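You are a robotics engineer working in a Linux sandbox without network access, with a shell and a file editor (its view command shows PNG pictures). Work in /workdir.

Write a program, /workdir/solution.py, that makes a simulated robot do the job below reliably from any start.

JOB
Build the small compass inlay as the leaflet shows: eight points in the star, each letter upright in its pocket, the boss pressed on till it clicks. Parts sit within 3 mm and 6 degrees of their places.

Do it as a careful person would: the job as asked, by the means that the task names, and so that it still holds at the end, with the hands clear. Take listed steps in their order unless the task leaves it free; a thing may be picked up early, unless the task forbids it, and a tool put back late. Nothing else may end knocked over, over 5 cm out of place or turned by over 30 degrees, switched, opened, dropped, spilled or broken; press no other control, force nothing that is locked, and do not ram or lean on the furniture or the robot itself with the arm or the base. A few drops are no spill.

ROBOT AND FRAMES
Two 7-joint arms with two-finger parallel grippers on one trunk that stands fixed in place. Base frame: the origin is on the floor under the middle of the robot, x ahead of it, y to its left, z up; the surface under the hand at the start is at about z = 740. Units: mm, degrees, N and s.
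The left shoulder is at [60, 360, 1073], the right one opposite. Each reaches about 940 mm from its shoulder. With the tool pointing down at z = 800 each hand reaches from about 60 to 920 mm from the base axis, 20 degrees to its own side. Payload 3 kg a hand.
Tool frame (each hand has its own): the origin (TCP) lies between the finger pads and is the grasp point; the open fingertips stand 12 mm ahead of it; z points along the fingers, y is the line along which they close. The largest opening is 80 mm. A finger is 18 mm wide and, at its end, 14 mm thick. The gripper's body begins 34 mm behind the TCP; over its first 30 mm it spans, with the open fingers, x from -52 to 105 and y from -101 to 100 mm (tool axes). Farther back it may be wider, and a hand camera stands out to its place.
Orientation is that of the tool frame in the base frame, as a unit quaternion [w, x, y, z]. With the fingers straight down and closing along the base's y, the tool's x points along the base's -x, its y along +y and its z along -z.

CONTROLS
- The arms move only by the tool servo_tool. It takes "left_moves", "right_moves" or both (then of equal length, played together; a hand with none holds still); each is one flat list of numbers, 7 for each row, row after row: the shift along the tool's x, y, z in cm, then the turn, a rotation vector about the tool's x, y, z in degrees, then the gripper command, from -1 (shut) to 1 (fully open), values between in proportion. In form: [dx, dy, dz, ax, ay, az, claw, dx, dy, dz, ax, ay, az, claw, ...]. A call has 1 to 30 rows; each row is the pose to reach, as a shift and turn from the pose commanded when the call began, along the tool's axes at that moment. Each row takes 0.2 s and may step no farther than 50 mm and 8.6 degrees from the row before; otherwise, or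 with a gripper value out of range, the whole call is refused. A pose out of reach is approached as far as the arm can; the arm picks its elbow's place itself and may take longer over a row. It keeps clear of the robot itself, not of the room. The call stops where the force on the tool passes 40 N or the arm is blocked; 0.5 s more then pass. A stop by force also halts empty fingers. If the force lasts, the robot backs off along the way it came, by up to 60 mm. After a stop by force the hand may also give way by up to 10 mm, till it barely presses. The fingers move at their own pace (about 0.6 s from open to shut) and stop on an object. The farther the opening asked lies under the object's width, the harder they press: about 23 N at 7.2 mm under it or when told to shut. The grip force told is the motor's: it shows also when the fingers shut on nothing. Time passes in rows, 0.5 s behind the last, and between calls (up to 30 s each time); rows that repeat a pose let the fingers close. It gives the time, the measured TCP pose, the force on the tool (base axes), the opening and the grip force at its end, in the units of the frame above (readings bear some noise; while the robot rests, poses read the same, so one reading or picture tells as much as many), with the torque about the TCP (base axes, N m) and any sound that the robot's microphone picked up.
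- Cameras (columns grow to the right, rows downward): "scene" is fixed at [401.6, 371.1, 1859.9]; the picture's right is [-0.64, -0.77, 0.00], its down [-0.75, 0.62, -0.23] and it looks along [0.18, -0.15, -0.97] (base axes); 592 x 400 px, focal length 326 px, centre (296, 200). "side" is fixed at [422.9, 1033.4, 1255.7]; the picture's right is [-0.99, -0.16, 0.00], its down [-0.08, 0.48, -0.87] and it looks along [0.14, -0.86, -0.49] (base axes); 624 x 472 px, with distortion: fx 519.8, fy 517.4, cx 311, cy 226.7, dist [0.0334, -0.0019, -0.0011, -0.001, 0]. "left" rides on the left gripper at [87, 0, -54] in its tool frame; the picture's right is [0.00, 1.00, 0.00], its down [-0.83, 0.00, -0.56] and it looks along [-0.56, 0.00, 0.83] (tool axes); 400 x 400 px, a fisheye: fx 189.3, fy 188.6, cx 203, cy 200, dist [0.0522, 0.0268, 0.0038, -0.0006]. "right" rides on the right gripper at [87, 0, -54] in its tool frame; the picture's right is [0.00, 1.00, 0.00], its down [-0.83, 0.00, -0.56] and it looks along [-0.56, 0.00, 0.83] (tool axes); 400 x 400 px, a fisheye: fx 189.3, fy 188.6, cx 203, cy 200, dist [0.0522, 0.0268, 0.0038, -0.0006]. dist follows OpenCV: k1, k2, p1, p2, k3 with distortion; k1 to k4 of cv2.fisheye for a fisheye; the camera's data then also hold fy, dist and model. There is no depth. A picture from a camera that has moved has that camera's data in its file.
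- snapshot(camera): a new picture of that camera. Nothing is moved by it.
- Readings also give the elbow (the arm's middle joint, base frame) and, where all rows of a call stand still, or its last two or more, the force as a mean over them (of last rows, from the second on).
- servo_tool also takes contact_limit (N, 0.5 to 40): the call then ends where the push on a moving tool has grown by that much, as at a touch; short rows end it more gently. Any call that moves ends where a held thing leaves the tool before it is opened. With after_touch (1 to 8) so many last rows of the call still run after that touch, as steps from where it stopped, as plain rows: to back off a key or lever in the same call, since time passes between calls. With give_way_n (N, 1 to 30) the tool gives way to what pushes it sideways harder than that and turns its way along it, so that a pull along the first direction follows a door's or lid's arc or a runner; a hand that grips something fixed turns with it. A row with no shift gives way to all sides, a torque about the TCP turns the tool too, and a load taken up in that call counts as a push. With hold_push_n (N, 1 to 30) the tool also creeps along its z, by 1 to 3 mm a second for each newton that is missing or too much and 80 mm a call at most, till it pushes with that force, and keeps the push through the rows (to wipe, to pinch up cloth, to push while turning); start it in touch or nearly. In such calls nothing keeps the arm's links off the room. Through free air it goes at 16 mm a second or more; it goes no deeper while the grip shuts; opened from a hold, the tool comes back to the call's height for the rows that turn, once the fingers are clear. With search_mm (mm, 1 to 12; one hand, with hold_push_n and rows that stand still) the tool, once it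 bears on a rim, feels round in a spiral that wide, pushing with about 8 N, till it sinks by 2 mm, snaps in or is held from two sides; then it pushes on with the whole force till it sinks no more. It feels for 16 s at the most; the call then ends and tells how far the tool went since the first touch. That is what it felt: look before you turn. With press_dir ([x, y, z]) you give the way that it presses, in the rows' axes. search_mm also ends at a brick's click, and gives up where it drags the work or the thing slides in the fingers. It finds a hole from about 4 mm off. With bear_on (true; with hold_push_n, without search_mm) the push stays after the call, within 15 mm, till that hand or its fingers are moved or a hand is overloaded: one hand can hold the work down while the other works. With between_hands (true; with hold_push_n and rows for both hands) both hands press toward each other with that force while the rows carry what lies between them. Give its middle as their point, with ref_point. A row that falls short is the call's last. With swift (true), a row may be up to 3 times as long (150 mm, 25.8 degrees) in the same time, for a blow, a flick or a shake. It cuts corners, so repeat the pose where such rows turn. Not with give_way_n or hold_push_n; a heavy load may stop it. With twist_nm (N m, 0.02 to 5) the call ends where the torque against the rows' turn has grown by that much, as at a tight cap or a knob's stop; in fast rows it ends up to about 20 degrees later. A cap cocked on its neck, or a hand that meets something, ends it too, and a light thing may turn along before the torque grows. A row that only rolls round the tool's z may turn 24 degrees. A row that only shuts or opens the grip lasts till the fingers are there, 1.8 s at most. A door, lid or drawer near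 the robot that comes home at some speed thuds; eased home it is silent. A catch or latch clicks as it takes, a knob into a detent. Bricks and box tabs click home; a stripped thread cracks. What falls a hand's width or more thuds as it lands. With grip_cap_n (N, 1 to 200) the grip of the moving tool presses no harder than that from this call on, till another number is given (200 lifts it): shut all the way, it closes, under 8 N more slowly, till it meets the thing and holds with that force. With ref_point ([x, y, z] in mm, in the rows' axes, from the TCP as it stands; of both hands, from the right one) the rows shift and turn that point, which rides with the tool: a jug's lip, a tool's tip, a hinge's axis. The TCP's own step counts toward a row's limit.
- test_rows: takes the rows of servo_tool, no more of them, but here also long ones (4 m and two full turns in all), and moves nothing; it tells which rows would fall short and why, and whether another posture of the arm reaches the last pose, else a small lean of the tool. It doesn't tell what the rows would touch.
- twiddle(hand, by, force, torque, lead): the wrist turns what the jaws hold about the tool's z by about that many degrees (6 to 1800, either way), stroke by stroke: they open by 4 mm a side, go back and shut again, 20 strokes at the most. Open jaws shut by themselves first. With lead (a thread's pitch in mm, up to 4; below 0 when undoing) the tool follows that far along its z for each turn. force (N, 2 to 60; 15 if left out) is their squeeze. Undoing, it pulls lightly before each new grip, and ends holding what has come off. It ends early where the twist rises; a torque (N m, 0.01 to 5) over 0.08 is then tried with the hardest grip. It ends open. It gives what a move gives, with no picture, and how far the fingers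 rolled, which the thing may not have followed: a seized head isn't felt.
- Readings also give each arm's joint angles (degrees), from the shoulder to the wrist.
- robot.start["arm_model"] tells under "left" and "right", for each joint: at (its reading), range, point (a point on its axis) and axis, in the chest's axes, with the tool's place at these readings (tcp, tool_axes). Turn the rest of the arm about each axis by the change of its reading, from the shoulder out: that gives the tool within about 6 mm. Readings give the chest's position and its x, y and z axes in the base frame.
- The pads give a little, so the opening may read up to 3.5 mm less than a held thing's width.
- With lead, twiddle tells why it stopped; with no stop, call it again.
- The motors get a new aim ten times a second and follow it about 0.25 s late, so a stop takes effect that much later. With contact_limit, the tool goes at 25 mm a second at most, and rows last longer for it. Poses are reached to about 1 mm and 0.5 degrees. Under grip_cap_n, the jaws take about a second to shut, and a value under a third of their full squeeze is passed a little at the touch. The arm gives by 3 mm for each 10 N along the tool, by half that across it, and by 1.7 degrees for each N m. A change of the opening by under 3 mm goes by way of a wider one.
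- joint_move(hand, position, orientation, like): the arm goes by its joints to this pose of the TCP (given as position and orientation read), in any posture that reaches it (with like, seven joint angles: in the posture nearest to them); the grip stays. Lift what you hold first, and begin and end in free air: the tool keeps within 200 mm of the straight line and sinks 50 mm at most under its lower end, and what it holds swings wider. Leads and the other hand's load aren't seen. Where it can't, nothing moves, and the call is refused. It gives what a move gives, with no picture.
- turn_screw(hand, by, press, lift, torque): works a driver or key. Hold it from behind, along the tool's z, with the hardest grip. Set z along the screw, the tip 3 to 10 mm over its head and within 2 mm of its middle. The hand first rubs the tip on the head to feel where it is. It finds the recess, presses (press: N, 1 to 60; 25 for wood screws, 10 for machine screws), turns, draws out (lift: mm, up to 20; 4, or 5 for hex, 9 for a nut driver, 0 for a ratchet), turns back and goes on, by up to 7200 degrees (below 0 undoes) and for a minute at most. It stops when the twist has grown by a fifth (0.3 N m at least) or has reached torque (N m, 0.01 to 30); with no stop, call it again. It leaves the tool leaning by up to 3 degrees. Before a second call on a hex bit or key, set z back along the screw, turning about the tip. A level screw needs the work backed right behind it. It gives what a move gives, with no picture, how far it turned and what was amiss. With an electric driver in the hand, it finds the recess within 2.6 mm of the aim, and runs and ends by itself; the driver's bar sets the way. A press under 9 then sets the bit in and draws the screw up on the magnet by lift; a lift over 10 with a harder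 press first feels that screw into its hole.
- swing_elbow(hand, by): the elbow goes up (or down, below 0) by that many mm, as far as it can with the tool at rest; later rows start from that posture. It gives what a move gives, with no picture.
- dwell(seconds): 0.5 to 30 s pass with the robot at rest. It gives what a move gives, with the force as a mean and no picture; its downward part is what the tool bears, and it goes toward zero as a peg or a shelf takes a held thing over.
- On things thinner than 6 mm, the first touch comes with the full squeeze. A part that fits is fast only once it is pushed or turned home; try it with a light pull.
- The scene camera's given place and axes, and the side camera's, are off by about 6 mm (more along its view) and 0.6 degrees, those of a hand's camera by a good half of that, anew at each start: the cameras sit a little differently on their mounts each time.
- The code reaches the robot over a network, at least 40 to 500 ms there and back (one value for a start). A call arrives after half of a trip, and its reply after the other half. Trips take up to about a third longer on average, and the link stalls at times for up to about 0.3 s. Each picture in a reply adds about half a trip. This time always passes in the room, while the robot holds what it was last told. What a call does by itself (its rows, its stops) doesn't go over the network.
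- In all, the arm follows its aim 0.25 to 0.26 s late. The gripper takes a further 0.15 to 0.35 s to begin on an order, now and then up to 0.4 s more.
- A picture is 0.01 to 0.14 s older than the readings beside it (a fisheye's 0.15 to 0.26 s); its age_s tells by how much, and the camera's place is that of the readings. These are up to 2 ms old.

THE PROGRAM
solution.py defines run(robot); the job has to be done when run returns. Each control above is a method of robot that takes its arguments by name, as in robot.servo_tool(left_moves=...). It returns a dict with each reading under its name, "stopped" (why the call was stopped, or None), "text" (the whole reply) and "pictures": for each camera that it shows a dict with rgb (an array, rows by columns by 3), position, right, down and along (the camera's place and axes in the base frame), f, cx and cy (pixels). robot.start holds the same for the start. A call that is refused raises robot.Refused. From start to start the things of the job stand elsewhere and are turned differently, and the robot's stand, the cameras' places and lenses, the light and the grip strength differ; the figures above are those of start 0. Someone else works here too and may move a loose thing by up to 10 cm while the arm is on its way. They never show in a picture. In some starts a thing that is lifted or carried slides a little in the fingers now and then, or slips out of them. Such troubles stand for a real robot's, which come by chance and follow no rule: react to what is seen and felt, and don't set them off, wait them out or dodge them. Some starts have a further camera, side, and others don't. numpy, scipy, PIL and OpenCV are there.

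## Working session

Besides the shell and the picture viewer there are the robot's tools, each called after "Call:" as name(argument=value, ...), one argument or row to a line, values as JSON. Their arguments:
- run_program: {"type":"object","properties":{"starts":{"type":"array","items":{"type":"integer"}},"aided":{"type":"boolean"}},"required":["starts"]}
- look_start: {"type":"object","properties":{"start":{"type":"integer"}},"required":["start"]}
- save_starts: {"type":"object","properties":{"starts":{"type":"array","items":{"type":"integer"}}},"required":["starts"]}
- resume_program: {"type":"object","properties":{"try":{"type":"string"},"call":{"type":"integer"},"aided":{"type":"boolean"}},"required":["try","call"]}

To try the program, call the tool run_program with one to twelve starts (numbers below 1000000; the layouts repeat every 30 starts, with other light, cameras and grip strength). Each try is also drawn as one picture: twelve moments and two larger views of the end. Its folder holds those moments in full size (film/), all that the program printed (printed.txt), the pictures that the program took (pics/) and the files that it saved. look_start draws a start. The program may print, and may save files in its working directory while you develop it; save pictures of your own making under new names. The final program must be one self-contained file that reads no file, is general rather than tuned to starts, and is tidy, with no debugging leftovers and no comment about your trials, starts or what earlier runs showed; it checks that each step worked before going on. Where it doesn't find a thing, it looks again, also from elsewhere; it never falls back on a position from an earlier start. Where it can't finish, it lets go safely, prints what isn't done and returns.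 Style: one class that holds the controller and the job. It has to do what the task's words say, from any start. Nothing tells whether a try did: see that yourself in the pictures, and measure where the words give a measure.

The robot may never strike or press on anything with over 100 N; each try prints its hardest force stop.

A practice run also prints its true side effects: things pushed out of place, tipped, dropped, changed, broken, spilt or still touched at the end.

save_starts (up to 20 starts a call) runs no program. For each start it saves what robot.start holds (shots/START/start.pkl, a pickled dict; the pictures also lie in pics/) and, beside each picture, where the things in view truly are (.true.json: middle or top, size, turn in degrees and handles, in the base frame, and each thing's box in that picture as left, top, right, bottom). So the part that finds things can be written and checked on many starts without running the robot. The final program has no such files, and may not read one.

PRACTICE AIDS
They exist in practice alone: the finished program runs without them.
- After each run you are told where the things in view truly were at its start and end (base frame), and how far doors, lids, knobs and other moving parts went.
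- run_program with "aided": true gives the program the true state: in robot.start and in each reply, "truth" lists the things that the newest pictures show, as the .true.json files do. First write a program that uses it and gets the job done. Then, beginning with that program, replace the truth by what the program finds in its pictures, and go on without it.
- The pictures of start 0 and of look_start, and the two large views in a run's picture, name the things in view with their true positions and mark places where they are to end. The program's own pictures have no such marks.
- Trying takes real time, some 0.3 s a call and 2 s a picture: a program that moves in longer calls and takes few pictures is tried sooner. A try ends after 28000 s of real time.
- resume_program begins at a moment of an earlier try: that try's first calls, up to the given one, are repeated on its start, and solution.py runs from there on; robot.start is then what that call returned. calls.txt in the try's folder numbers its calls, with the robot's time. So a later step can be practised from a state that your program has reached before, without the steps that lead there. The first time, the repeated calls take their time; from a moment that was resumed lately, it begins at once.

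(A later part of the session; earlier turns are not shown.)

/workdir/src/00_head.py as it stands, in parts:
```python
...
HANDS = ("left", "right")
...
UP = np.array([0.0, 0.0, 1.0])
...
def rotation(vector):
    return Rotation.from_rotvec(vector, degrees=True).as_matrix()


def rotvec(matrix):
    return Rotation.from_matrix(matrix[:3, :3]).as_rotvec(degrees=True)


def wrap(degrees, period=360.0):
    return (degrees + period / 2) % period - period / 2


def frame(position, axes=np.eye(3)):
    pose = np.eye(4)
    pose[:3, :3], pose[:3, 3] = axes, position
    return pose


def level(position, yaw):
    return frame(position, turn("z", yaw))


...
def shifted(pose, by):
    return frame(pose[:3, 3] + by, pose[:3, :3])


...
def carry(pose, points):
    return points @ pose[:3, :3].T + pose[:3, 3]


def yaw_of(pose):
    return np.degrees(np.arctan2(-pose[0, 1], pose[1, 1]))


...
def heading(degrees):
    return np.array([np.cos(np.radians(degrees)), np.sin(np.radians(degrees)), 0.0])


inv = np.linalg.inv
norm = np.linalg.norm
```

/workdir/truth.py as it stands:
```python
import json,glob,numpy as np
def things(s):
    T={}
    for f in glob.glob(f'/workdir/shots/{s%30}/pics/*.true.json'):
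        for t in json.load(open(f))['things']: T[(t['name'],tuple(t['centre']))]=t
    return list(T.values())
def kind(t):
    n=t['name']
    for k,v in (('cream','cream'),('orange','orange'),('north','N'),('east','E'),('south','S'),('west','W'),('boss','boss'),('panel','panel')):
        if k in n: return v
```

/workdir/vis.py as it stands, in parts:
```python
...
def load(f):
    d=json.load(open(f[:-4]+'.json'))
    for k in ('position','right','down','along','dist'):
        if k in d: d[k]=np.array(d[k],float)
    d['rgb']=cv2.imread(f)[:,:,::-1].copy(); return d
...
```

```bash
cd /workdir; cat > src/10_models.py <<'E'

# Arm and hand (mm, degrees).
UPPER_ARM, FOREARM, FOREARM_BEND, WRIST_OFFSET, HAND_LENGTH = 326.6, 392.8, 12.1, 88.0, 207.0
CAMERA_PLACE = np.array([86.6, 0.0, -53.8])
FINGERTIP = 12.3

# The kit. A part's frame lies in its top face, y towards a point's tip or a letter's head.
# The panel's frame lies in its top face, y towards north.
PANEL_HEIGHT, RECESS, PEG_TOP = 25.0, 10.0, 19.0
STAR_TIP, STAR_NOTCH, POINT_RADIUS, POCKET_RADIUS = 103.1, 56.0, 50.8, 130.0
POINTS, LETTERS = ("cream", "orange"), ("N", "E", "S", "W")
KINDS = POINTS + LETTERS + ("boss",)
THICKNESS = dict.fromkeys(KINDS, 20.0) | {"boss": 14.0}
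SQUARE = np.array([[1.0, 1.0], [-1.0, 1.0], [-1.0, -1.0], [1.0, -1.0]])
KITE = np.array([[0.0, 50.4], [-21.0, 0.0], [-5.2, -38.2], [5.2, -38.2], [21.0, 0.0]])


def circle(radius, count, phase=0.0):
    angles = np.radians(phase + 360.0 * np.arange(count) / count)
    return np.column_stack([np.cos(angles), np.sin(angles)]) * np.reshape(radius, (-1, 1))


OUTLINE = dict.fromkeys(POINTS, KITE) | dict.fromkeys(LETTERS, 16 * SQUARE) | {"boss": circle(18.5, 32)}
STROKE_WIDTH = 3.2
STROKES = {
    "N": [[(-7, -11), (-7, 11), (7, -11), (7, 11)]],
    "E": [[(8.5, 10), (-7, 10), (-7, -10), (8.5, -10)], [(-7, 0), (5.5, 0)]],
    "S": [[(7.5, 6), (4, 10), (-4, 10), (-7.5, 6), (-7, 2.5), (-3, 0), (3, 0), (7, -2.5), (7.5, -6), (4, -10),
           (-4, -10), (-7.5, -6)]],
    "W": [[(-9, 11), (-4, -10.5), (0, 6), (4, -10.5), (9, 11)]],
}
# Colours relative to the table: the ground, and the letter or a point's right half.
COLOURS = {
    "cream": ((1.75, 1.45, 1.1), (0.6, 0.42, 0.3)),
    "orange": ((1.6, 0.8, 0.25), (0.9, 0.35, 0.25)),
    "N": ((1.15, 0.35, 0.2), (1.8, 1.55, 1.25)),
    "E": ((1.0, 0.9, 0.75), (1.8, 1.55, 1.25)),
    "S": ((0.35, 0.3, 0.25), (1.8, 1.55, 1.25)),
    "W": ((1.75, 1.45, 1.1), (0.6, 0.42, 0.3)),
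    "boss": ((1.4, 0.85, 0.1), (1.4, 0.85, 0.1)),
}


def lift(points, z):
    return np.column_stack([points, np.full(len(points), z)])


def corners(kind):
    return np.vstack([lift(OUTLINE[kind], 0.0), lift(OUTLINE[kind], -THICKNESS[kind])])


def box(xs, ys, zs):
    return np.array(list(itertools.product(xs, ys, zs)), float)


def grid(half, step):
    """Points of a square grid, as picture rows (y downwards) and columns."""
    ticks = np.arange(-round(half / step), round(half / step) + 1) * step
    return np.stack(np.meshgrid(ticks, -ticks), axis=-1)


def outside(polygon, points):
    """How far points lie outside a convex, counter-clockwise polygon (negative inside)."""
    sides = np.roll(polygon, -1, axis=0) - polygon
    normals = np.column_stack([sides[:, 1], -sides[:, 0]]) / norm(sides, axis=1)[:, None]
    return (points[..., :2] @ normals.T - np.sum(polygon * normals, axis=1)).max(axis=-1)


def marked(kind, points):
    """Whether points of a top face bear the second colour."""
    if kind not in STROKES:
        return points[..., 0] > 0
    ink = np.zeros(points.shape[:-1], bool)
    for line in map(np.array, STROKES[kind]):
        for start, side in zip(line, np.diff(line, axis=0)):
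            share = np.clip((points[..., :2] - start) @ side / (side @ side), 0, 1)
            ink |= norm(points[..., :2] - start - share[..., None] * side, axis=-1) < STROKE_WIDTH / 2
    return ink


EDGE = np.dtype([(name, float, 3) for name in ("point", "along", "colour", "face", "other")] + [("sort", int)])
MARK, RIM, CONTOUR = range(3)


def line_edges(start, end, spacing, colour=(0, 0, 0), face=UP, other=UP, sort=MARK, margin=1.5):
    """Samples of a straight edge between two faces; colour is the step from its left to its right."""
    length = norm(end - start)
    count = max(1, round(length / spacing))
    margin = min(margin, length / 4)
    edges = np.zeros(count, EDGE)
    edges["along"] = (end - start) / length
    edges["point"] = start + edges["along"] * (margin + (np.arange(count)[:, None] + 0.5) / count * (length - 2 * margin))
    edges["colour"] = np.divide(colour, max(norm(colour), 1e-9))
    edges["face"], edges["other"], edges["sort"] = face, other, sort
    return edges


def loop_edges(polygon, z, spacing, colour, margin=1.5):
    points = lift(polygon, z)
    return np.concatenate([line_edges(a, b, spacing, colour, margin=margin) for a, b in zip(points, np.roll(points, -1, 0))])


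def part_edges(kind):
    top, depth = lift(OUTLINE[kind], 0.0), THICKNESS[kind] * UP
    normals = np.cross(np.roll(top, -1, 0) - top, UP)
    normals /= norm(normals, axis=1)[:, None]
    edges = []
    for a, b, normal, before in zip(top, np.roll(top, -1, 0), normals, np.roll(normals, 1, 0)):
        edges += [line_edges(a, b, 2, other=normal, sort=RIM),
                  line_edges(a - depth, b - depth, 2, face=-UP, other=normal, sort=CONTOUR),
                  line_edges(a, a - depth, 2, face=before, other=normal, sort=CONTOUR)]
    ground, second = np.array(COLOURS[kind])
    if kind in POINTS:
        edges.append(line_edges(np.array([0.0, -37, 0]), np.array([0.0, 42, 0]), 1.5, second - ground))
    for line in STROKES.get(kind, []):
        for a, b in itertools.chain(zip(line, line[1:]), zip(line[1:], line)):
            a, b = lift(np.array([a, b], float), 0.0)
            right = np.cross(b - a, UP) / norm(b - a)
            side = line_edges(a + right * STROKE_WIDTH / 2, b + right * STROKE_WIDTH / 2, 1.5, ground - second, margin=0.5)
            edges.append(side[~marked(kind, side["point"] + right * 0.3) & ~marked(kind, side["point"] + right * 1.5)])
    return np.concatenate(edges)


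def panel_edges():
    star = circle(np.tile([STAR_TIP, STAR_NOTCH], 8), 16)
    pockets = [loop_edges(middle + 16.5 * SQUARE, 0, 4, (1, 0.3, 0), 3) for middle in circle(POCKET_RADIUS, 4)]
    return np.concatenate(pockets + [loop_edges(star, 0, 6, (1, 0.7, 0.3), 5),
                                     loop_edges(circle(107.0, 90), 0.5, 9, (-0.6, -0.7, -0.8) * -np.ones(3)),
                                     loop_edges(circle(110.0, 90), 0.5, 9, (-0.3, -0.8, -0.8)),
                                     loop_edges(circle(152.5, 120), 0.5, 9, (-1, -0.3, 0))])


EDGES = {kind: part_edges(kind) for kind in KINDS} | {"panel": panel_edges()}

# How far a fit may stray from its guess: mm along, and degrees about, the thing's x, y and z.
FREE = (20, 20, 20, 20, 20, 20)
FLAT = (20, 20, 0.05, 0.02, 0.02, 20)

E
cat > src/30_vision.py <<'E'
    # ------------------------------------------------------------------ pictures

    def look(self, camera):
        return self.prepare(camera, self.robot.snapshot(camera=camera)["pictures"][camera])

    def prepare(self, camera, picture):
        """A picture with its camera's pose and a mask of the pixels that show the room."""
        axes = np.column_stack([picture["right"], picture["down"], picture["along"]])
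        view = dict(picture, hand=camera, rgb=picture["rgb"].astype(np.float32),
                    pose=frame(picture["position"], Rotation.from_matrix(axes).as_matrix()))
        rows, columns = np.indices(view["rgb"].shape[:2])
        view["mask"] = np.ones(rows.shape, np.uint8)
        if camera in HANDS:
            view["tool"] = shifted(view["pose"], -self.camera_offset[camera]) @ inv(self.nominal_mount[camera])
            view["pose"] = view["tool"] @ self.mount[camera]
            view["mask"][np.hypot(columns - view["cx"], rows - view["cy"]) > 1.16 * view["f"]] = 0
            body = self.project(view, carry(view["tool"], box([28], np.linspace(-300, 300, 61), [-35])))
            view["mask"][rows > np.interp(columns, *body.T)] = 0
            half = self.reading[camera + "_width"] / 2
            for side in (-1, 1):
                pad = box((-10.5, 10.5), (side * (half - 0.5), side * (half + 15)), (-11, 13))
                root = box((-12, 12), (side * (half + 2), side * (half + 29)), (-36,))
                self.hide(view, carry(view["tool"], pad))
                self.hide(view, carry(view["tool"], np.vstack([pad[::2], root])))
        view["mask"][[0, -1]] = view["mask"][:, [0, -1]] = 0
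        view["bright"] = max(float(np.median(view["rgb"][view["mask"] > 0][:, 0])), 20.0)
        return view

    @staticmethod
    def project(view, points):
        local = (points - view["pose"][:3, 3]) @ view["pose"][:3, :3]
        flat, depth = local[..., :2], local[..., 2:]
        if view.get("model") == "fisheye":
            radius = norm(flat, axis=-1, keepdims=True) + 1e-9
            angle = np.minimum(np.arctan2(radius, depth), 1.6)
            flat = flat / radius * angle * np.polyval([*view["dist"][::-1], 1], angle ** 2)
        else:
            flat = flat / np.maximum(depth, 1.0)
            if "dist" in view:
                flat = flat * (1 + view["dist"][0] * np.sum(flat ** 2, axis=-1, keepdims=True))
        return flat * (view["f"], view.get("fy", view["f"])) + (view["cx"] - 0.5, view["cy"] - 0.5)

    def hide(self, view, points, margin=1):
        """Masks the convex thing with these corners."""
        hull = cv2.convexHull(np.round(self.project(view, points)).astype(np.int32))
        cv2.fillConvexPoly(view["mask"], hull, 0)
        cv2.polylines(view["mask"], [hull], True, 0, 2 * margin)

    @staticmethod
    def sample(image, pixels, method=cv2.INTER_LINEAR):
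        return cv2.remap(image, pixels.astype(np.float32), None, method)

    def flatten(self, view, pose, half, step):
        """The picture laid onto the x-y plane of a pose: points, colours and where they are valid."""
        points = grid(half, step) @ pose[:3, :2].T + pose[:3, 3]
        pixels = self.project(view, points)
        return points, self.sample(view["rgb"], pixels), self.sample(view["mask"], pixels, cv2.INTER_NEAREST) > 0

    # ------------------------------------------------------------------ fitting edges

    def visible_edges(self, view, edges, pose):
        sight = carry(inv(pose), view["pose"][:3, 3]) - edges["point"]
        distance = norm(sight, axis=1)
        face, other = (np.sum(edges[name] * sight, axis=1) / distance for name in ("face", "other"))
        wide = np.minimum(face, other) * 20 * view["f"] / distance > 3
        shown = np.choose(edges["sort"], [face > 0.1, (face * other < 0) | wide, face * other < 0])
        pixels = self.project(view, carry(pose, edges["point"]))
        return edges[shown & (self.sample(view["mask"], pixels[None], cv2.INTER_NEAREST)[0] > 0)]

    def find_edges(self, view, edges, pose, reach):
        """For each edge sample, the nearby step of colour: its pixel, the edge's normal and the step's strength."""
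        points = carry(pose, edges["point"])
        pixels = self.project(view, points)
        along = self.project(view, points + 0.1 * edges["along"] @ pose[:3, :3].T) - pixels
        along /= norm(along, axis=1)[:, None] + 1e-12
        normal = np.column_stack([-along[:, 1], along[:, 0]])
        offsets = np.arange(-reach - 2, reach + 2.01, 0.25)
        across = pixels[:, None] + normal[:, None] * offsets[:, None]
        profile = sum(self.sample(view["rgb"], across + shift * along[:, None], cv2.INTER_CUBIC) for shift in (-1, 0, 1)) / 3
        slope = 4 * gaussian_filter1d(profile, 2.0, axis=1, order=1) / view["bright"]
        step = np.where(edges["colour"].any(axis=1)[:, None], np.einsum("nkc,nc->nk", slope, edges["colour"]), norm(slope, axis=2))
        peaks = (step >= np.roll(step, 1, 1)) & (step > np.roll(step, -1, 1)) & (abs(offsets) <= reach)
        merit = np.where(peaks, np.sqrt(np.maximum(step, 0)) * np.exp(-0.5 * (offsets / reach) ** 2), 0)
        best, row = np.clip(merit.argmax(axis=1), 1, len(offsets) - 2), np.arange(len(edges))
        before, peak, after = (step[row, best + k] for k in (-1, 0, 1))
        offset = offsets[best] + 0.125 * np.clip((before - after) / np.minimum(before - 2 * peak + after, -1e-9), -1, 1)
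        return pixels + normal * offset[:, None], normal, np.where(merit[row, best] > 0, peak, 0)

    def fit(self, views, edges, guess, slack=FLAT, reaches=(6, 4, 3, 2, 1.5), anchor=None):
        """Pose of a model near the guess, and the share of its visible edges that the pictures bear out."""
        pose, anchor, support = guess, guess if anchor is None else anchor, 0.0
        nudges = [frame(d[:3], rotation(d[3:])) for d in 0.05 * np.eye(6)]
        for reach in reaches:
            found = []
            for view in views:
                shown = self.visible_edges(view, edges, pose)
                if len(shown) >= 12:
                    found.append((view, shown["point"], *self.find_edges(view, shown, pose, reach)))
            if not found:
                return pose, 0.0
            strength = np.concatenate([entry[4] for entry in found])

            def misses(trial):
                return np.concatenate([np.sum((self.project(view, carry(trial, points)) - pixels) * normal, axis=1)
                                       for view, points, pixels, normal, _ in found])

            miss = misses(pose)
            slopes = np.column_stack([(misses(pose @ nudge) - miss) / 0.05 for nudge in nudges])
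            stray = inv(anchor) @ pose
            stray, stiffness, change = np.r_[stray[:3, 3], rotvec(stray)], np.asarray(slack, float) ** -2, np.zeros(6)
            for scale in np.linspace(reach / 2, reach / 5, 5):
                weight = np.clip(strength / 0.15, 0, 1) / (1 + ((miss + slopes @ change) / scale) ** 2) ** 2
                change = -np.linalg.solve((slopes.T * weight) @ slopes + np.diag(stiffness),
                                          (slopes.T * weight) @ miss + stiffness * stray)
            pose = pose @ frame(change[:3], rotation(change[3:]))
            support = float(np.mean((abs(miss + slopes @ change) < 0.8) * np.clip(strength / 0.05, 0, 1)))
        return pose, support

    # ------------------------------------------------------------------ the panel

    def spot_panel(self, views, z):
        """The panel's rough pose from its orange ring and the four pockets in it; north is left open."""
        step = 3.0
        total = seen = 0
        for view in views:
            points, colours, valid = self.flatten(view, level([680, 50, z], 0), 500, step)
            redness = (colours[..., 0] - colours[..., 1]) / (colours[..., 0] + colours[..., 1] + 10)
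            total, seen = total + valid * np.clip((redness - 0.24) / 0.05, -1, 1), seen + valid
        orange = (total / np.maximum(seen, 1)).astype(np.float32)
        radius = norm(grid(190, step), axis=-1)
        ring, rest = abs(radius - 131) < 18, (abs(radius - 92) < 12) | (abs(radius - 173) < 15)
        score = cv2.filter2D(orange, -1, ring / ring.sum() - rest / rest.sum(), borderType=cv2.BORDER_CONSTANT) / 2
        middle = points.reshape(-1, 3)[score.argmax()]
        offset = points - middle
        band = (abs(norm(offset, axis=-1) - POCKET_RADIUS) < 13) * (1 - orange) * (seen > 0)
        yaw = np.degrees(np.angle(np.sum(band * np.exp(4j * np.arctan2(offset[..., 1], offset[..., 0]))))) / 4
        return level(middle, yaw), float(score.max())

    def face_north(self, views, panel):
        """The panel's pose turned so that y points to the red pocket and the brass tab."""
        def evidence(pose):
            floor, tab = (carry(pose, lift(grid(half, 2).reshape(-1, 2) + (0, y), z))
                          for half, y, z in ((9, POCKET_RADIUS, -RECESS), (10, 175, -PANEL_HEIGHT / 2)))
            score = 0.0
            for points, channel in ((floor, 1), (tab, 2)):
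                pixels = [self.project(view, points)[None] for view in views]
                colours = np.vstack([self.sample(view["rgb"], p)[self.sample(view["mask"], p, cv2.INTER_NEAREST) > 0]
                                     for view, p in zip(views, pixels)])
                if len(colours):
                    score += np.median((colours[:, 0] - colours[:, channel]) / (colours[:, 0] + colours[:, channel] + 10))
            return score

        return max((panel @ level([0, 0, 0], quarter) for quarter in (0, 90, 180, 270)), key=evidence)

    def fit_mount(self, hand, views, panel):
        """Finds where the camera sits on the hand from several views of the panel; returns the misfit in pixels."""
        found = []
        for view in views:
            pose, support = self.fit([view], EDGES["panel"], panel, FREE, (12, 9, 6, 4, 3, 2, 1.5))
            shown = self.visible_edges(view, EDGES["panel"], pose)
            if support < 0.5:
                return panel, np.inf
            pixels, normal, strength = self.find_edges(view, shown, pose, 1.5)
            clear = strength > 0.08
            found.append((view, shown["point"][clear], pixels[clear], normal[clear]))

        def unpack(x):
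            return self.nominal_mount[hand] @ frame(x[:3], rotation(x[3:6])), panel @ level([x[6], x[7], 0], x[8])

        def misses(x):
            mount, pose = unpack(x)
            return np.concatenate([np.sum((self.project(dict(view, pose=view["tool"] @ mount), carry(pose, points)) - pixels)
                                          * normal, axis=1) for view, points, pixels, normal in found])

        best = least_squares(misses, np.zeros(9), loss="soft_l1", f_scale=0.3)
        self.mount[hand], panel = unpack(best.x)
        return panel, float(np.percentile(abs(best.fun), 80))

E
cat > dev.py <<'E'
import pickle, types, glob, sys, time
import numpy as np
np.set_printoptions(suppress=True,precision=2,linewidth=200)
def source():
    return ''.join(open(f).read() for f in sorted(glob.glob('/workdir/src/[0-9]*.py')))
E
cat > src/20_class.py <<'E'

class CompassInlay:
    def __init__(self, robot):
        self.robot = robot
        self.reading = robot.start
        self.shoulder, self.nominal_mount, self.camera_offset = {}, {}, {}
        for hand in HANDS:
            picture, pose = robot.start["pictures"][hand], self.pose(hand)
            axes = Rotation.from_matrix(np.column_stack([picture["right"], picture["down"], picture["along"]]))
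            self.shoulder[hand] = np.add(robot.start["chest position"], robot.start["arm_model"][hand]["point"][0])
            self.nominal_mount[hand] = frame(CAMERA_PLACE, pose[:3, :3].T @ axes.as_matrix())
            self.camera_offset[hand] = picture["position"] - carry(pose, CAMERA_PLACE)
        self.mount = dict(self.nominal_mount)

    def pose(self, hand):
        w, x, y, z = self.reading[hand + "_orientation"]
        return frame(self.reading[hand + "_position"], Rotation.from_quat([x, y, z, w]).as_matrix())

E
cat > t1.py <<'E'
from dev import *
exec(source())
from truth import things, kind
for s in range(30):
    st=pickle.load(open(f'shots/{s}/start.pkl','rb')); c=CompassInlay(types.SimpleNamespace(start=st))
    V=[c.prepare(k,p) for k,p in st['pictures'].items() if k!='side']
    P,sc=c.spot_panel(V,765); t=[t for t in things(s) if kind(t)=='panel'][0]; C=np.array(t['centre'])-14*heading(t['yaw']+90)
    P=c.face_north(V,P)
    print(s,(P[:3,3]-C)[:2],round(wrap(yaw_of(P)-t['yaw']),1),round(sc,2),end=' | ')
print()
cal={}
for s in (0,1,3,7,11,19,23,26):
    st=pickle.load(open(f'shots/{s}/start.pkl','rb')); c=CompassInlay(types.SimpleNamespace(start=st))
    L=pickle.load(open(f'runs/007_start{s}/log.pkl','rb'))
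    for h in HANDS:
        V=[c.prepare(h,l[2]) for l in L if l[0]=='cal' and l[1]==h]
        t0=time.time(); P,sc=c.spot_panel(V[:1],765); P,sup=c.fit(V[:1],EDGES['panel'],P); P=c.face_north(V,P)
        P,mis=c.fit_mount(h,V,P); D=inv(c.nominal_mount[h])@c.mount[h]
        print(s,h,round(sc,2),round(sup,2),P[:3,3],round(yaw_of(P),2),round(mis,2),D[:3,3],rotvec(D),c.camera_offset[h],round(time.time()-t0,1))
        cal[s,h]=c.mount[h]
pickle.dump(cal,open('cal.pkl','wb'))
E
python3 t1.py
```

```text
0 [0.97 2.98] 2.0 0.76 | 1 [5. 0.] 1.5 0.77 | 2 [ 0. -1.] -0.9 0.73 | 3 [ 4.   -2.76] -0.4 0.71 | 4 [ 2.98 -1.27] -0.4 0.74 | 5 [-1.02 -0.73] 2.6 0.78 | 6 [1.99 1.51] 0.1 0.8 | 7 [ 1. -4.] 0.0 0.84 | 8 [ 3. -1.] -2.4 0.66 | 9 [0. 3.] 0.9 0.71 | 10 [3.97 2.98] 1.9 0.59 | 11 [7. 0.] 0.0 0.65 | 12 [2. 2.] -0.8 0.73 | 13 [-2.  1.] 0.1 0.8 | 14 [-3. -2.] -0.1 0.76 | 15 [0.97 1.02] 2.5 0.75 | 16 [ 1.   -1.76] -1.7 0.67 | 17 [1.99 7.51] -1.3 0.56 | 18 [ 6. -1.] -0.7 0.76 | 19 [-1.27  0.98] 0.9 0.67 | 20 [ 4.97 -0.98] 3.4 0.78 | 21 [-0.01  1.51] -3.7 0.6 | 22 [-0.01 -0.49] 3.0 0.8 | 23 [6. 3.] 0.8 0.86 | 24 [ 1. -3.] 1.4 0.62 | 25 [4. 4.] 0.7 0.74 | 26 [ 0.99 -2.49] 2.9 0.6 | 27 [-3. -3.] 2.0 0.67 | 28 [-4.01  0.49] -2.1 0.77 | 29 [-1.03  6.02] 0.3 0.82 | 
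0 left 0.82 0.7 [618.63 163.67 764.99] -86.24 0.48 [ 0.51 -1.75 -2.46] [-0.18 -0.47  0.66] [-0.9 -0.3 -0.8] 0.3
0 right 0.83 0.73 [618.43 163.39 765.01] -85.96 0.45 [-1.17  0.51  2.37] [-0.1  -0.15  0.01] [-0.3  0.1  0.3] 0.3
1 left 0.81 0.98 [713.66  31.68 764.99] -89.74 0.45 [-0.66 -3.87 -2.48] [-0.18 -0.11  0.23] [ 0.9  0.5 -0.7] 0.3
1 right 0.84 0.91 [713.89  31.88 765.01] -89.94 0.49 [-0.73 -0.79 -0.24] [ 0.28 -0.5   0.36] [0.3 0.2 0.2] 0.3
3 left 0.86 0.81 [711.44 109.51 764.99] -88.2 0.59 [ 1.56 -1.06 -2.47] [ 0.38  0.16 -0.03] [-0.7  0.7 -1.2] 0.3
3 right 0.85 0.88 [710.86 109.01 765.  ] -87.03 0.56 [-2.51 -1.6  -1.63] [ 0.12  0.53 -1.74] [0.1 0.3 0.4] 0.3
7 left 0.78 0.29 [733.36 134.26 765.  ] -90.18 inf [-0.  0.  0.] [ 0.  0. -0.] [-0.4  0.9 -1. ] 0.2
7 right 0.58 0.47 [666.1  173.66 765.  ] -86.49 0.36 [-3.41  1.3  -1.85] [-0.55  1.19 -1.42] [0.  0.3 0.1] 0.2
11 left 0.8 0.56 [733.8   35.16 765.01] -89.77 0.62 [ 0.35 -3.85  0.01] [-0.06  0.06 -0.23] [-0.4 -1.2 -1.1] 0.3
11 right 0.84 0.9 [733.48  35.09 765.01] -89.9 0.4 [-0.07  1.54  1.47] [-0.01  0.38 -0.01] [-0.1 -0.6  0.7] 0.3
19 left 0.81 0.75 [600.36  28.06 765.  ] -2.85 0.76 [-0.59  0.24  1.26] [-0.24 -0.01 -0.33] [ 0.9 -0.1 -0.9] 0.3
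19 right 0.71 0.36 [600.24  27.69 765.  ] -2.66 0.69 [2.15 0.3  7.62] [-0.38  0.04 -0.09] [ 0.5 -0.3  0.4] 0.3
23 left 0.85 0.29 [683.16  35.06 765.  ] -90.16 0.47 [ 4.77 -0.38 -4.33] [-0.21 -0.34  0.07] [ 0.  -0.7 -0.9] 0.3
23 right 0.81 0.97 [682.64  35.08 765.  ] -89.98 0.35 [ 1.48 -4.35 -2.1 ] [-0.13 -0.46 -0.14] [ 0.2 -0.3  0.3] 0.3
26 left 0.78 0.42 [624.88  94.79 765.  ] -92.16 0.47 [ 3.06 -0.39  5.03] [-0.11  0.23  0.1 ] [ 0.8  0.9 -1.1] 0.2
26 right 0.71 0.46 [624.8   94.51 765.  ] -91.82 0.54 [-2.93 -1.73  3.85] [-0.45 -0.04 -0.21] [0.4 0.1 0.4] 0.2
```

```bash
cd /workdir; ls; for f in src/00_head.py src/10_models.py src/20_class.py; do echo "=== $f"; cat $f; done
```

```text
ba1.py
base.py
cal.pkl
dev.py
ex1.py
ex2.py
ex3.py
ex4.py
mont.py
pics
runs
sheet.py
shots
solution.py
src
start0
t1.py
truth.py
v
vis.py
=== src/00_head.py
"""Builds the compass inlay: cream points, orange points, letters, then the boss."""
import itertools

import cv2
import numpy as np
from scipy.ndimage import gaussian_filter1d
from scipy.optimize import least_squares
from scipy.spatial.transform import Rotation

HANDS = ("left", "right")
SIDE = {"left": 1.0, "right": -1.0}
UP = np.array([0.0, 0.0, 1.0])
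DOWN = np.diag([-1.0, 1.0, -1.0])


def turn(axis, degrees):
    return Rotation.from_euler(axis, degrees, degrees=True).as_matrix()


def rotation(vector):
    return Rotation.from_rotvec(vector, degrees=True).as_matrix()


def rotvec(matrix):
    return Rotation.from_matrix(matrix[:3, :3]).as_rotvec(degrees=True)


def wrap(degrees, period=360.0):
    return (degrees + period / 2) % period - period / 2


def frame(position, axes=np.eye(3)):
    pose = np.eye(4)
    pose[:3, :3], pose[:3, 3] = axes, position
    return pose


def level(position, yaw):
    return frame(position, turn("z", yaw))


def tool(position, yaw=0.0, lean=0.0):
    """Tool pose, fingers down; at yaw 0 the camera is on the robot's side, and a lean raises it."""
    return frame(position, turn("z", yaw) @ turn("y", lean) @ DOWN)


def shifted(pose, by):
    return frame(pose[:3, 3] + by, pose[:3, :3])


def at_height(pose, z):
    return shifted(pose, (z - pose[2, 3]) * UP)


def carry(pose, points):
    return points @ pose[:3, :3].T + pose[:3, 3]


def yaw_of(pose):
    return np.degrees(np.arctan2(-pose[0, 1], pose[1, 1]))


def tilt_of(pose):
    return np.degrees(np.arccos(np.clip(abs(pose[2, 2]), 0, 1)))


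def heading(degrees):
    return np.array([np.cos(np.radians(degrees)), np.sin(np.radians(degrees)), 0.0])


inv = np.linalg.inv
norm = np.linalg.norm

=== src/10_models.py

# Arm and hand (mm, degrees).
UPPER_ARM, FOREARM, FOREARM_BEND, WRIST_OFFSET, HAND_LENGTH = 326.6, 392.8, 12.1, 88.0, 207.0
CAMERA_PLACE = np.array([86.6, 0.0, -53.8])
FINGERTIP = 12.3

# The kit. A part's frame lies in its top face, y towards a point's tip or a letter's head.
# The panel's frame lies in its top face, y towards north.
PANEL_HEIGHT, RECESS, PEG_TOP = 25.0, 10.0, 19.0
STAR_TIP, STAR_NOTCH, POINT_RADIUS, POCKET_RADIUS = 103.1, 56.0, 50.8, 130.0
POINTS, LETTERS = ("cream", "orange"), ("N", "E", "S", "W")
KINDS = POINTS + LETTERS + ("boss",)
THICKNESS = dict.fromkeys(KINDS, 20.0) | {"boss": 14.0}
SQUARE = np.array([[1.0, 1.0], [-1.0, 1.0], [-1.0, -1.0], [1.0, -1.0]])
KITE = np.array([[0.0, 50.4], [-21.0, 0.0], [-5.2, -38.2], [5.2, -38.2], [21.0, 0.0]])


def circle(radius, count, phase=0.0):
    angles = np.radians(phase + 360.0 * np.arange(count) / count)
    return np.column_stack([np.cos(angles), np.sin(angles)]) * np.reshape(radius, (-1, 1))


OUTLINE = dict.fromkeys(POINTS, KITE) | dict.fromkeys(LETTERS, 16 * SQUARE) | {"boss": circle(18.5, 32)}
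STROKE_WIDTH = 3.2
STROKES = {
    "N": [[(-7, -11), (-7, 11), (7, -11), (7, 11)]],
    "E": [[(8.5, 10), (-7, 10), (-7, -10), (8.5, -10)], [(-7, 0), (5.5, 0)]],
    "S": [[(7.5, 6), (4, 10), (-4, 10), (-7.5, 6), (-7, 2.5), (-3, 0), (3, 0), (7, -2.5), (7.5, -6), (4, -10),
           (-4, -10), (-7.5, -6)]],
    "W": [[(-9, 11), (-4, -10.5), (0, 6), (4, -10.5), (9, 11)]],
}
# Colours relative to the table: the ground, and the letter or a point's right half.
COLOURS = {
    "cream": ((1.75, 1.45, 1.1), (0.6, 0.42, 0.3)),
    "orange": ((1.6, 0.8, 0.25), (0.9, 0.35, 0.25)),
    "N": ((1.15, 0.35, 0.2), (1.8, 1.55, 1.25)),
    "E": ((1.0, 0.9, 0.75), (1.8, 1.55, 1.25)),
    "S": ((0.35, 0.3, 0.25), (1.8, 1.55, 1.25)),
    "W": ((1.75, 1.45, 1.1), (0.6, 0.42, 0.3)),
    "boss": ((1.4, 0.85, 0.1), (1.4, 0.85, 0.1)),
}


def lift(points, z):
    return np.column_stack([points, np.full(len(points), z)])


def corners(kind):
    return np.vstack([lift(OUTLINE[kind], 0.0), lift(OUTLINE[kind], -THICKNESS[kind])])


def box(xs, ys, zs):
    return np.array(list(itertools.product(xs, ys, zs)), float)


def grid(half, step):
    """Points of a square grid, as picture rows (y downwards) and columns."""
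    ticks = np.arange(-round(half / step), round(half / step) + 1) * step
    return np.stack(np.meshgrid(ticks, -ticks), axis=-1)


def outside(polygon, points):
    """How far points lie outside a convex, counter-clockwise polygon (negative inside)."""
    sides = np.roll(polygon, -1, axis=0) - polygon
    normals = np.column_stack([sides[:, 1], -sides[:, 0]]) / norm(sides, axis=1)[:, None]
    return (points[..., :2] @ normals.T - np.sum(polygon * normals, axis=1)).max(axis=-1)


def marked(kind, points):
    """Whether points of a top face bear the second colour."""
    if kind not in STROKES:
        return points[..., 0] > 0
    ink = np.zeros(points.shape[:-1], bool)
    for line in map(np.array, STROKES[kind]):
        for start, side in zip(line, np.diff(line, axis=0)):
            share = np.clip((points[..., :2] - start) @ side / (side @ side), 0, 1)
            ink |= norm(points[..., :2] - start - share[..., None] * side, axis=-1) < STROKE_WIDTH / 2
    return ink


EDGE = np.dtype([(name, float, 3) for name in ("point", "along", "colour", "face", "other")] + [("sort", int)])
MARK, RIM, CONTOUR = range(3)


def line_edges(start, end, spacing, colour=(0, 0, 0), face=UP, other=UP, sort=MARK, margin=1.5):
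    """Samples of a straight edge between two faces; colour is the step from its left to its right."""
    length = norm(end - start)
    count = max(1, round(length / spacing))
    margin = min(margin, length / 4)
    edges = np.zeros(count, EDGE)
    edges["along"] = (end - start) / length
    edges["point"] = start + edges["along"] * (margin + (np.arange(count)[:, None] + 0.5) / count * (length - 2 * margin))
    edges["colour"] = np.divide(colour, max(norm(colour), 1e-9))
    edges["face"], edges["other"], edges["sort"] = face, other, sort
    return edges


def loop_edges(polygon, z, spacing, colour, margin=1.5):
    points = lift(polygon, z)
    return np.concatenate([line_edges(a, b, spacing, colour, margin=margin) for a, b in zip(points, np.roll(points, -1, 0))])


def part_edges(kind):
    top, depth = lift(OUTLINE[kind], 0.0), THICKNESS[kind] * UP
    normals = np.cross(np.roll(top, -1, 0) - top, UP)
    normals /= norm(normals, axis=1)[:, None]
    edges = []
    for a, b, normal, before in zip(top, np.roll(top, -1, 0), normals, np.roll(normals, 1, 0)):
        edges += [line_edges(a, b, 2, other=normal, sort=RIM),
                  line_edges(a - depth, b - depth, 2, face=-UP, other=normal, sort=CONTOUR),
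                  line_edges(a, a - depth, 2, face=before, other=normal, sort=CONTOUR)]
    ground, second = np.array(COLOURS[kind])
    if kind in POINTS:
        edges.append(line_edges(np.array([0.0, -37, 0]), np.array([0.0, 42, 0]), 1.5, second - ground))
    for line in STROKES.get(kind, []):
        for a, b in itertools.chain(zip(line, line[1:]), zip(line[1:], line)):
            a, b = lift(np.array([a, b], float), 0.0)
            right = np.cross(b - a, UP) / norm(b - a)
            side = line_edges(a + right * STROKE_WIDTH / 2, b + right * STROKE_WIDTH / 2, 1.5, ground - second, margin=0.5)
            edges.append(side[~marked(kind, side["point"] + right * 0.3) & ~marked(kind, side["point"] + right * 1.5)])
    return np.concatenate(edges)


def panel_edges():
    star = circle(np.tile([STAR_TIP, STAR_NOTCH], 8), 16)
    pockets = [loop_edges(middle + 16.5 * SQUARE, 0, 4, (1, 0.3, 0), 3) for middle in circle(POCKET_RADIUS, 4)]
    return np.concatenate(pockets + [loop_edges(star, 0, 6, (1, 0.7, 0.3), 5),
                                     loop_edges(circle(107.0, 90), 0.5, 9, (-0.6, -0.7, -0.8) * -np.ones(3)),
                                     loop_edges(circle(110.0, 90), 0.5, 9, (-0.3, -0.8, -0.8)),
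                                     loop_edges(circle(152.5, 120), 0.5, 9, (-1, -0.3, 0))])


EDGES = {kind: part_edges(kind) for kind in KINDS} | {"panel": panel_edges()}

# How far a fit may stray from its guess: mm along, and degrees about, the thing's x, y and z.
FREE = (20, 20, 20, 20, 20, 20)
FLAT = (20, 20, 0.05, 0.02, 0.02, 20)

=== src/20_class.py

class CompassInlay:
    def __init__(self, robot):
        self.robot = robot
        self.reading = robot.start
        self.shoulder, self.nominal_mount, self.camera_offset = {}, {}, {}
        for hand in HANDS:
            picture, pose = robot.start["pictures"][hand], self.pose(hand)
            axes = Rotation.from_matrix(np.column_stack([picture["right"], picture["down"], picture["along"]]))
            self.shoulder[hand] = np.add(robot.start["chest position"], robot.start["arm_model"][hand]["point"][0])
            self.nominal_mount[hand] = frame(CAMERA_PLACE, pose[:3, :3].T @ axes.as_matrix())
            self.camera_offset[hand] = picture["position"] - carry(pose, CAMERA_PLACE)
        self.mount = dict(self.nominal_mount)

    def pose(self, hand):
        w, x, y, z = self.reading[hand + "_orientation"]
        return frame(self.reading[hand + "_position"], Rotation.from_quat([x, y, z, w]).as_matrix())
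```

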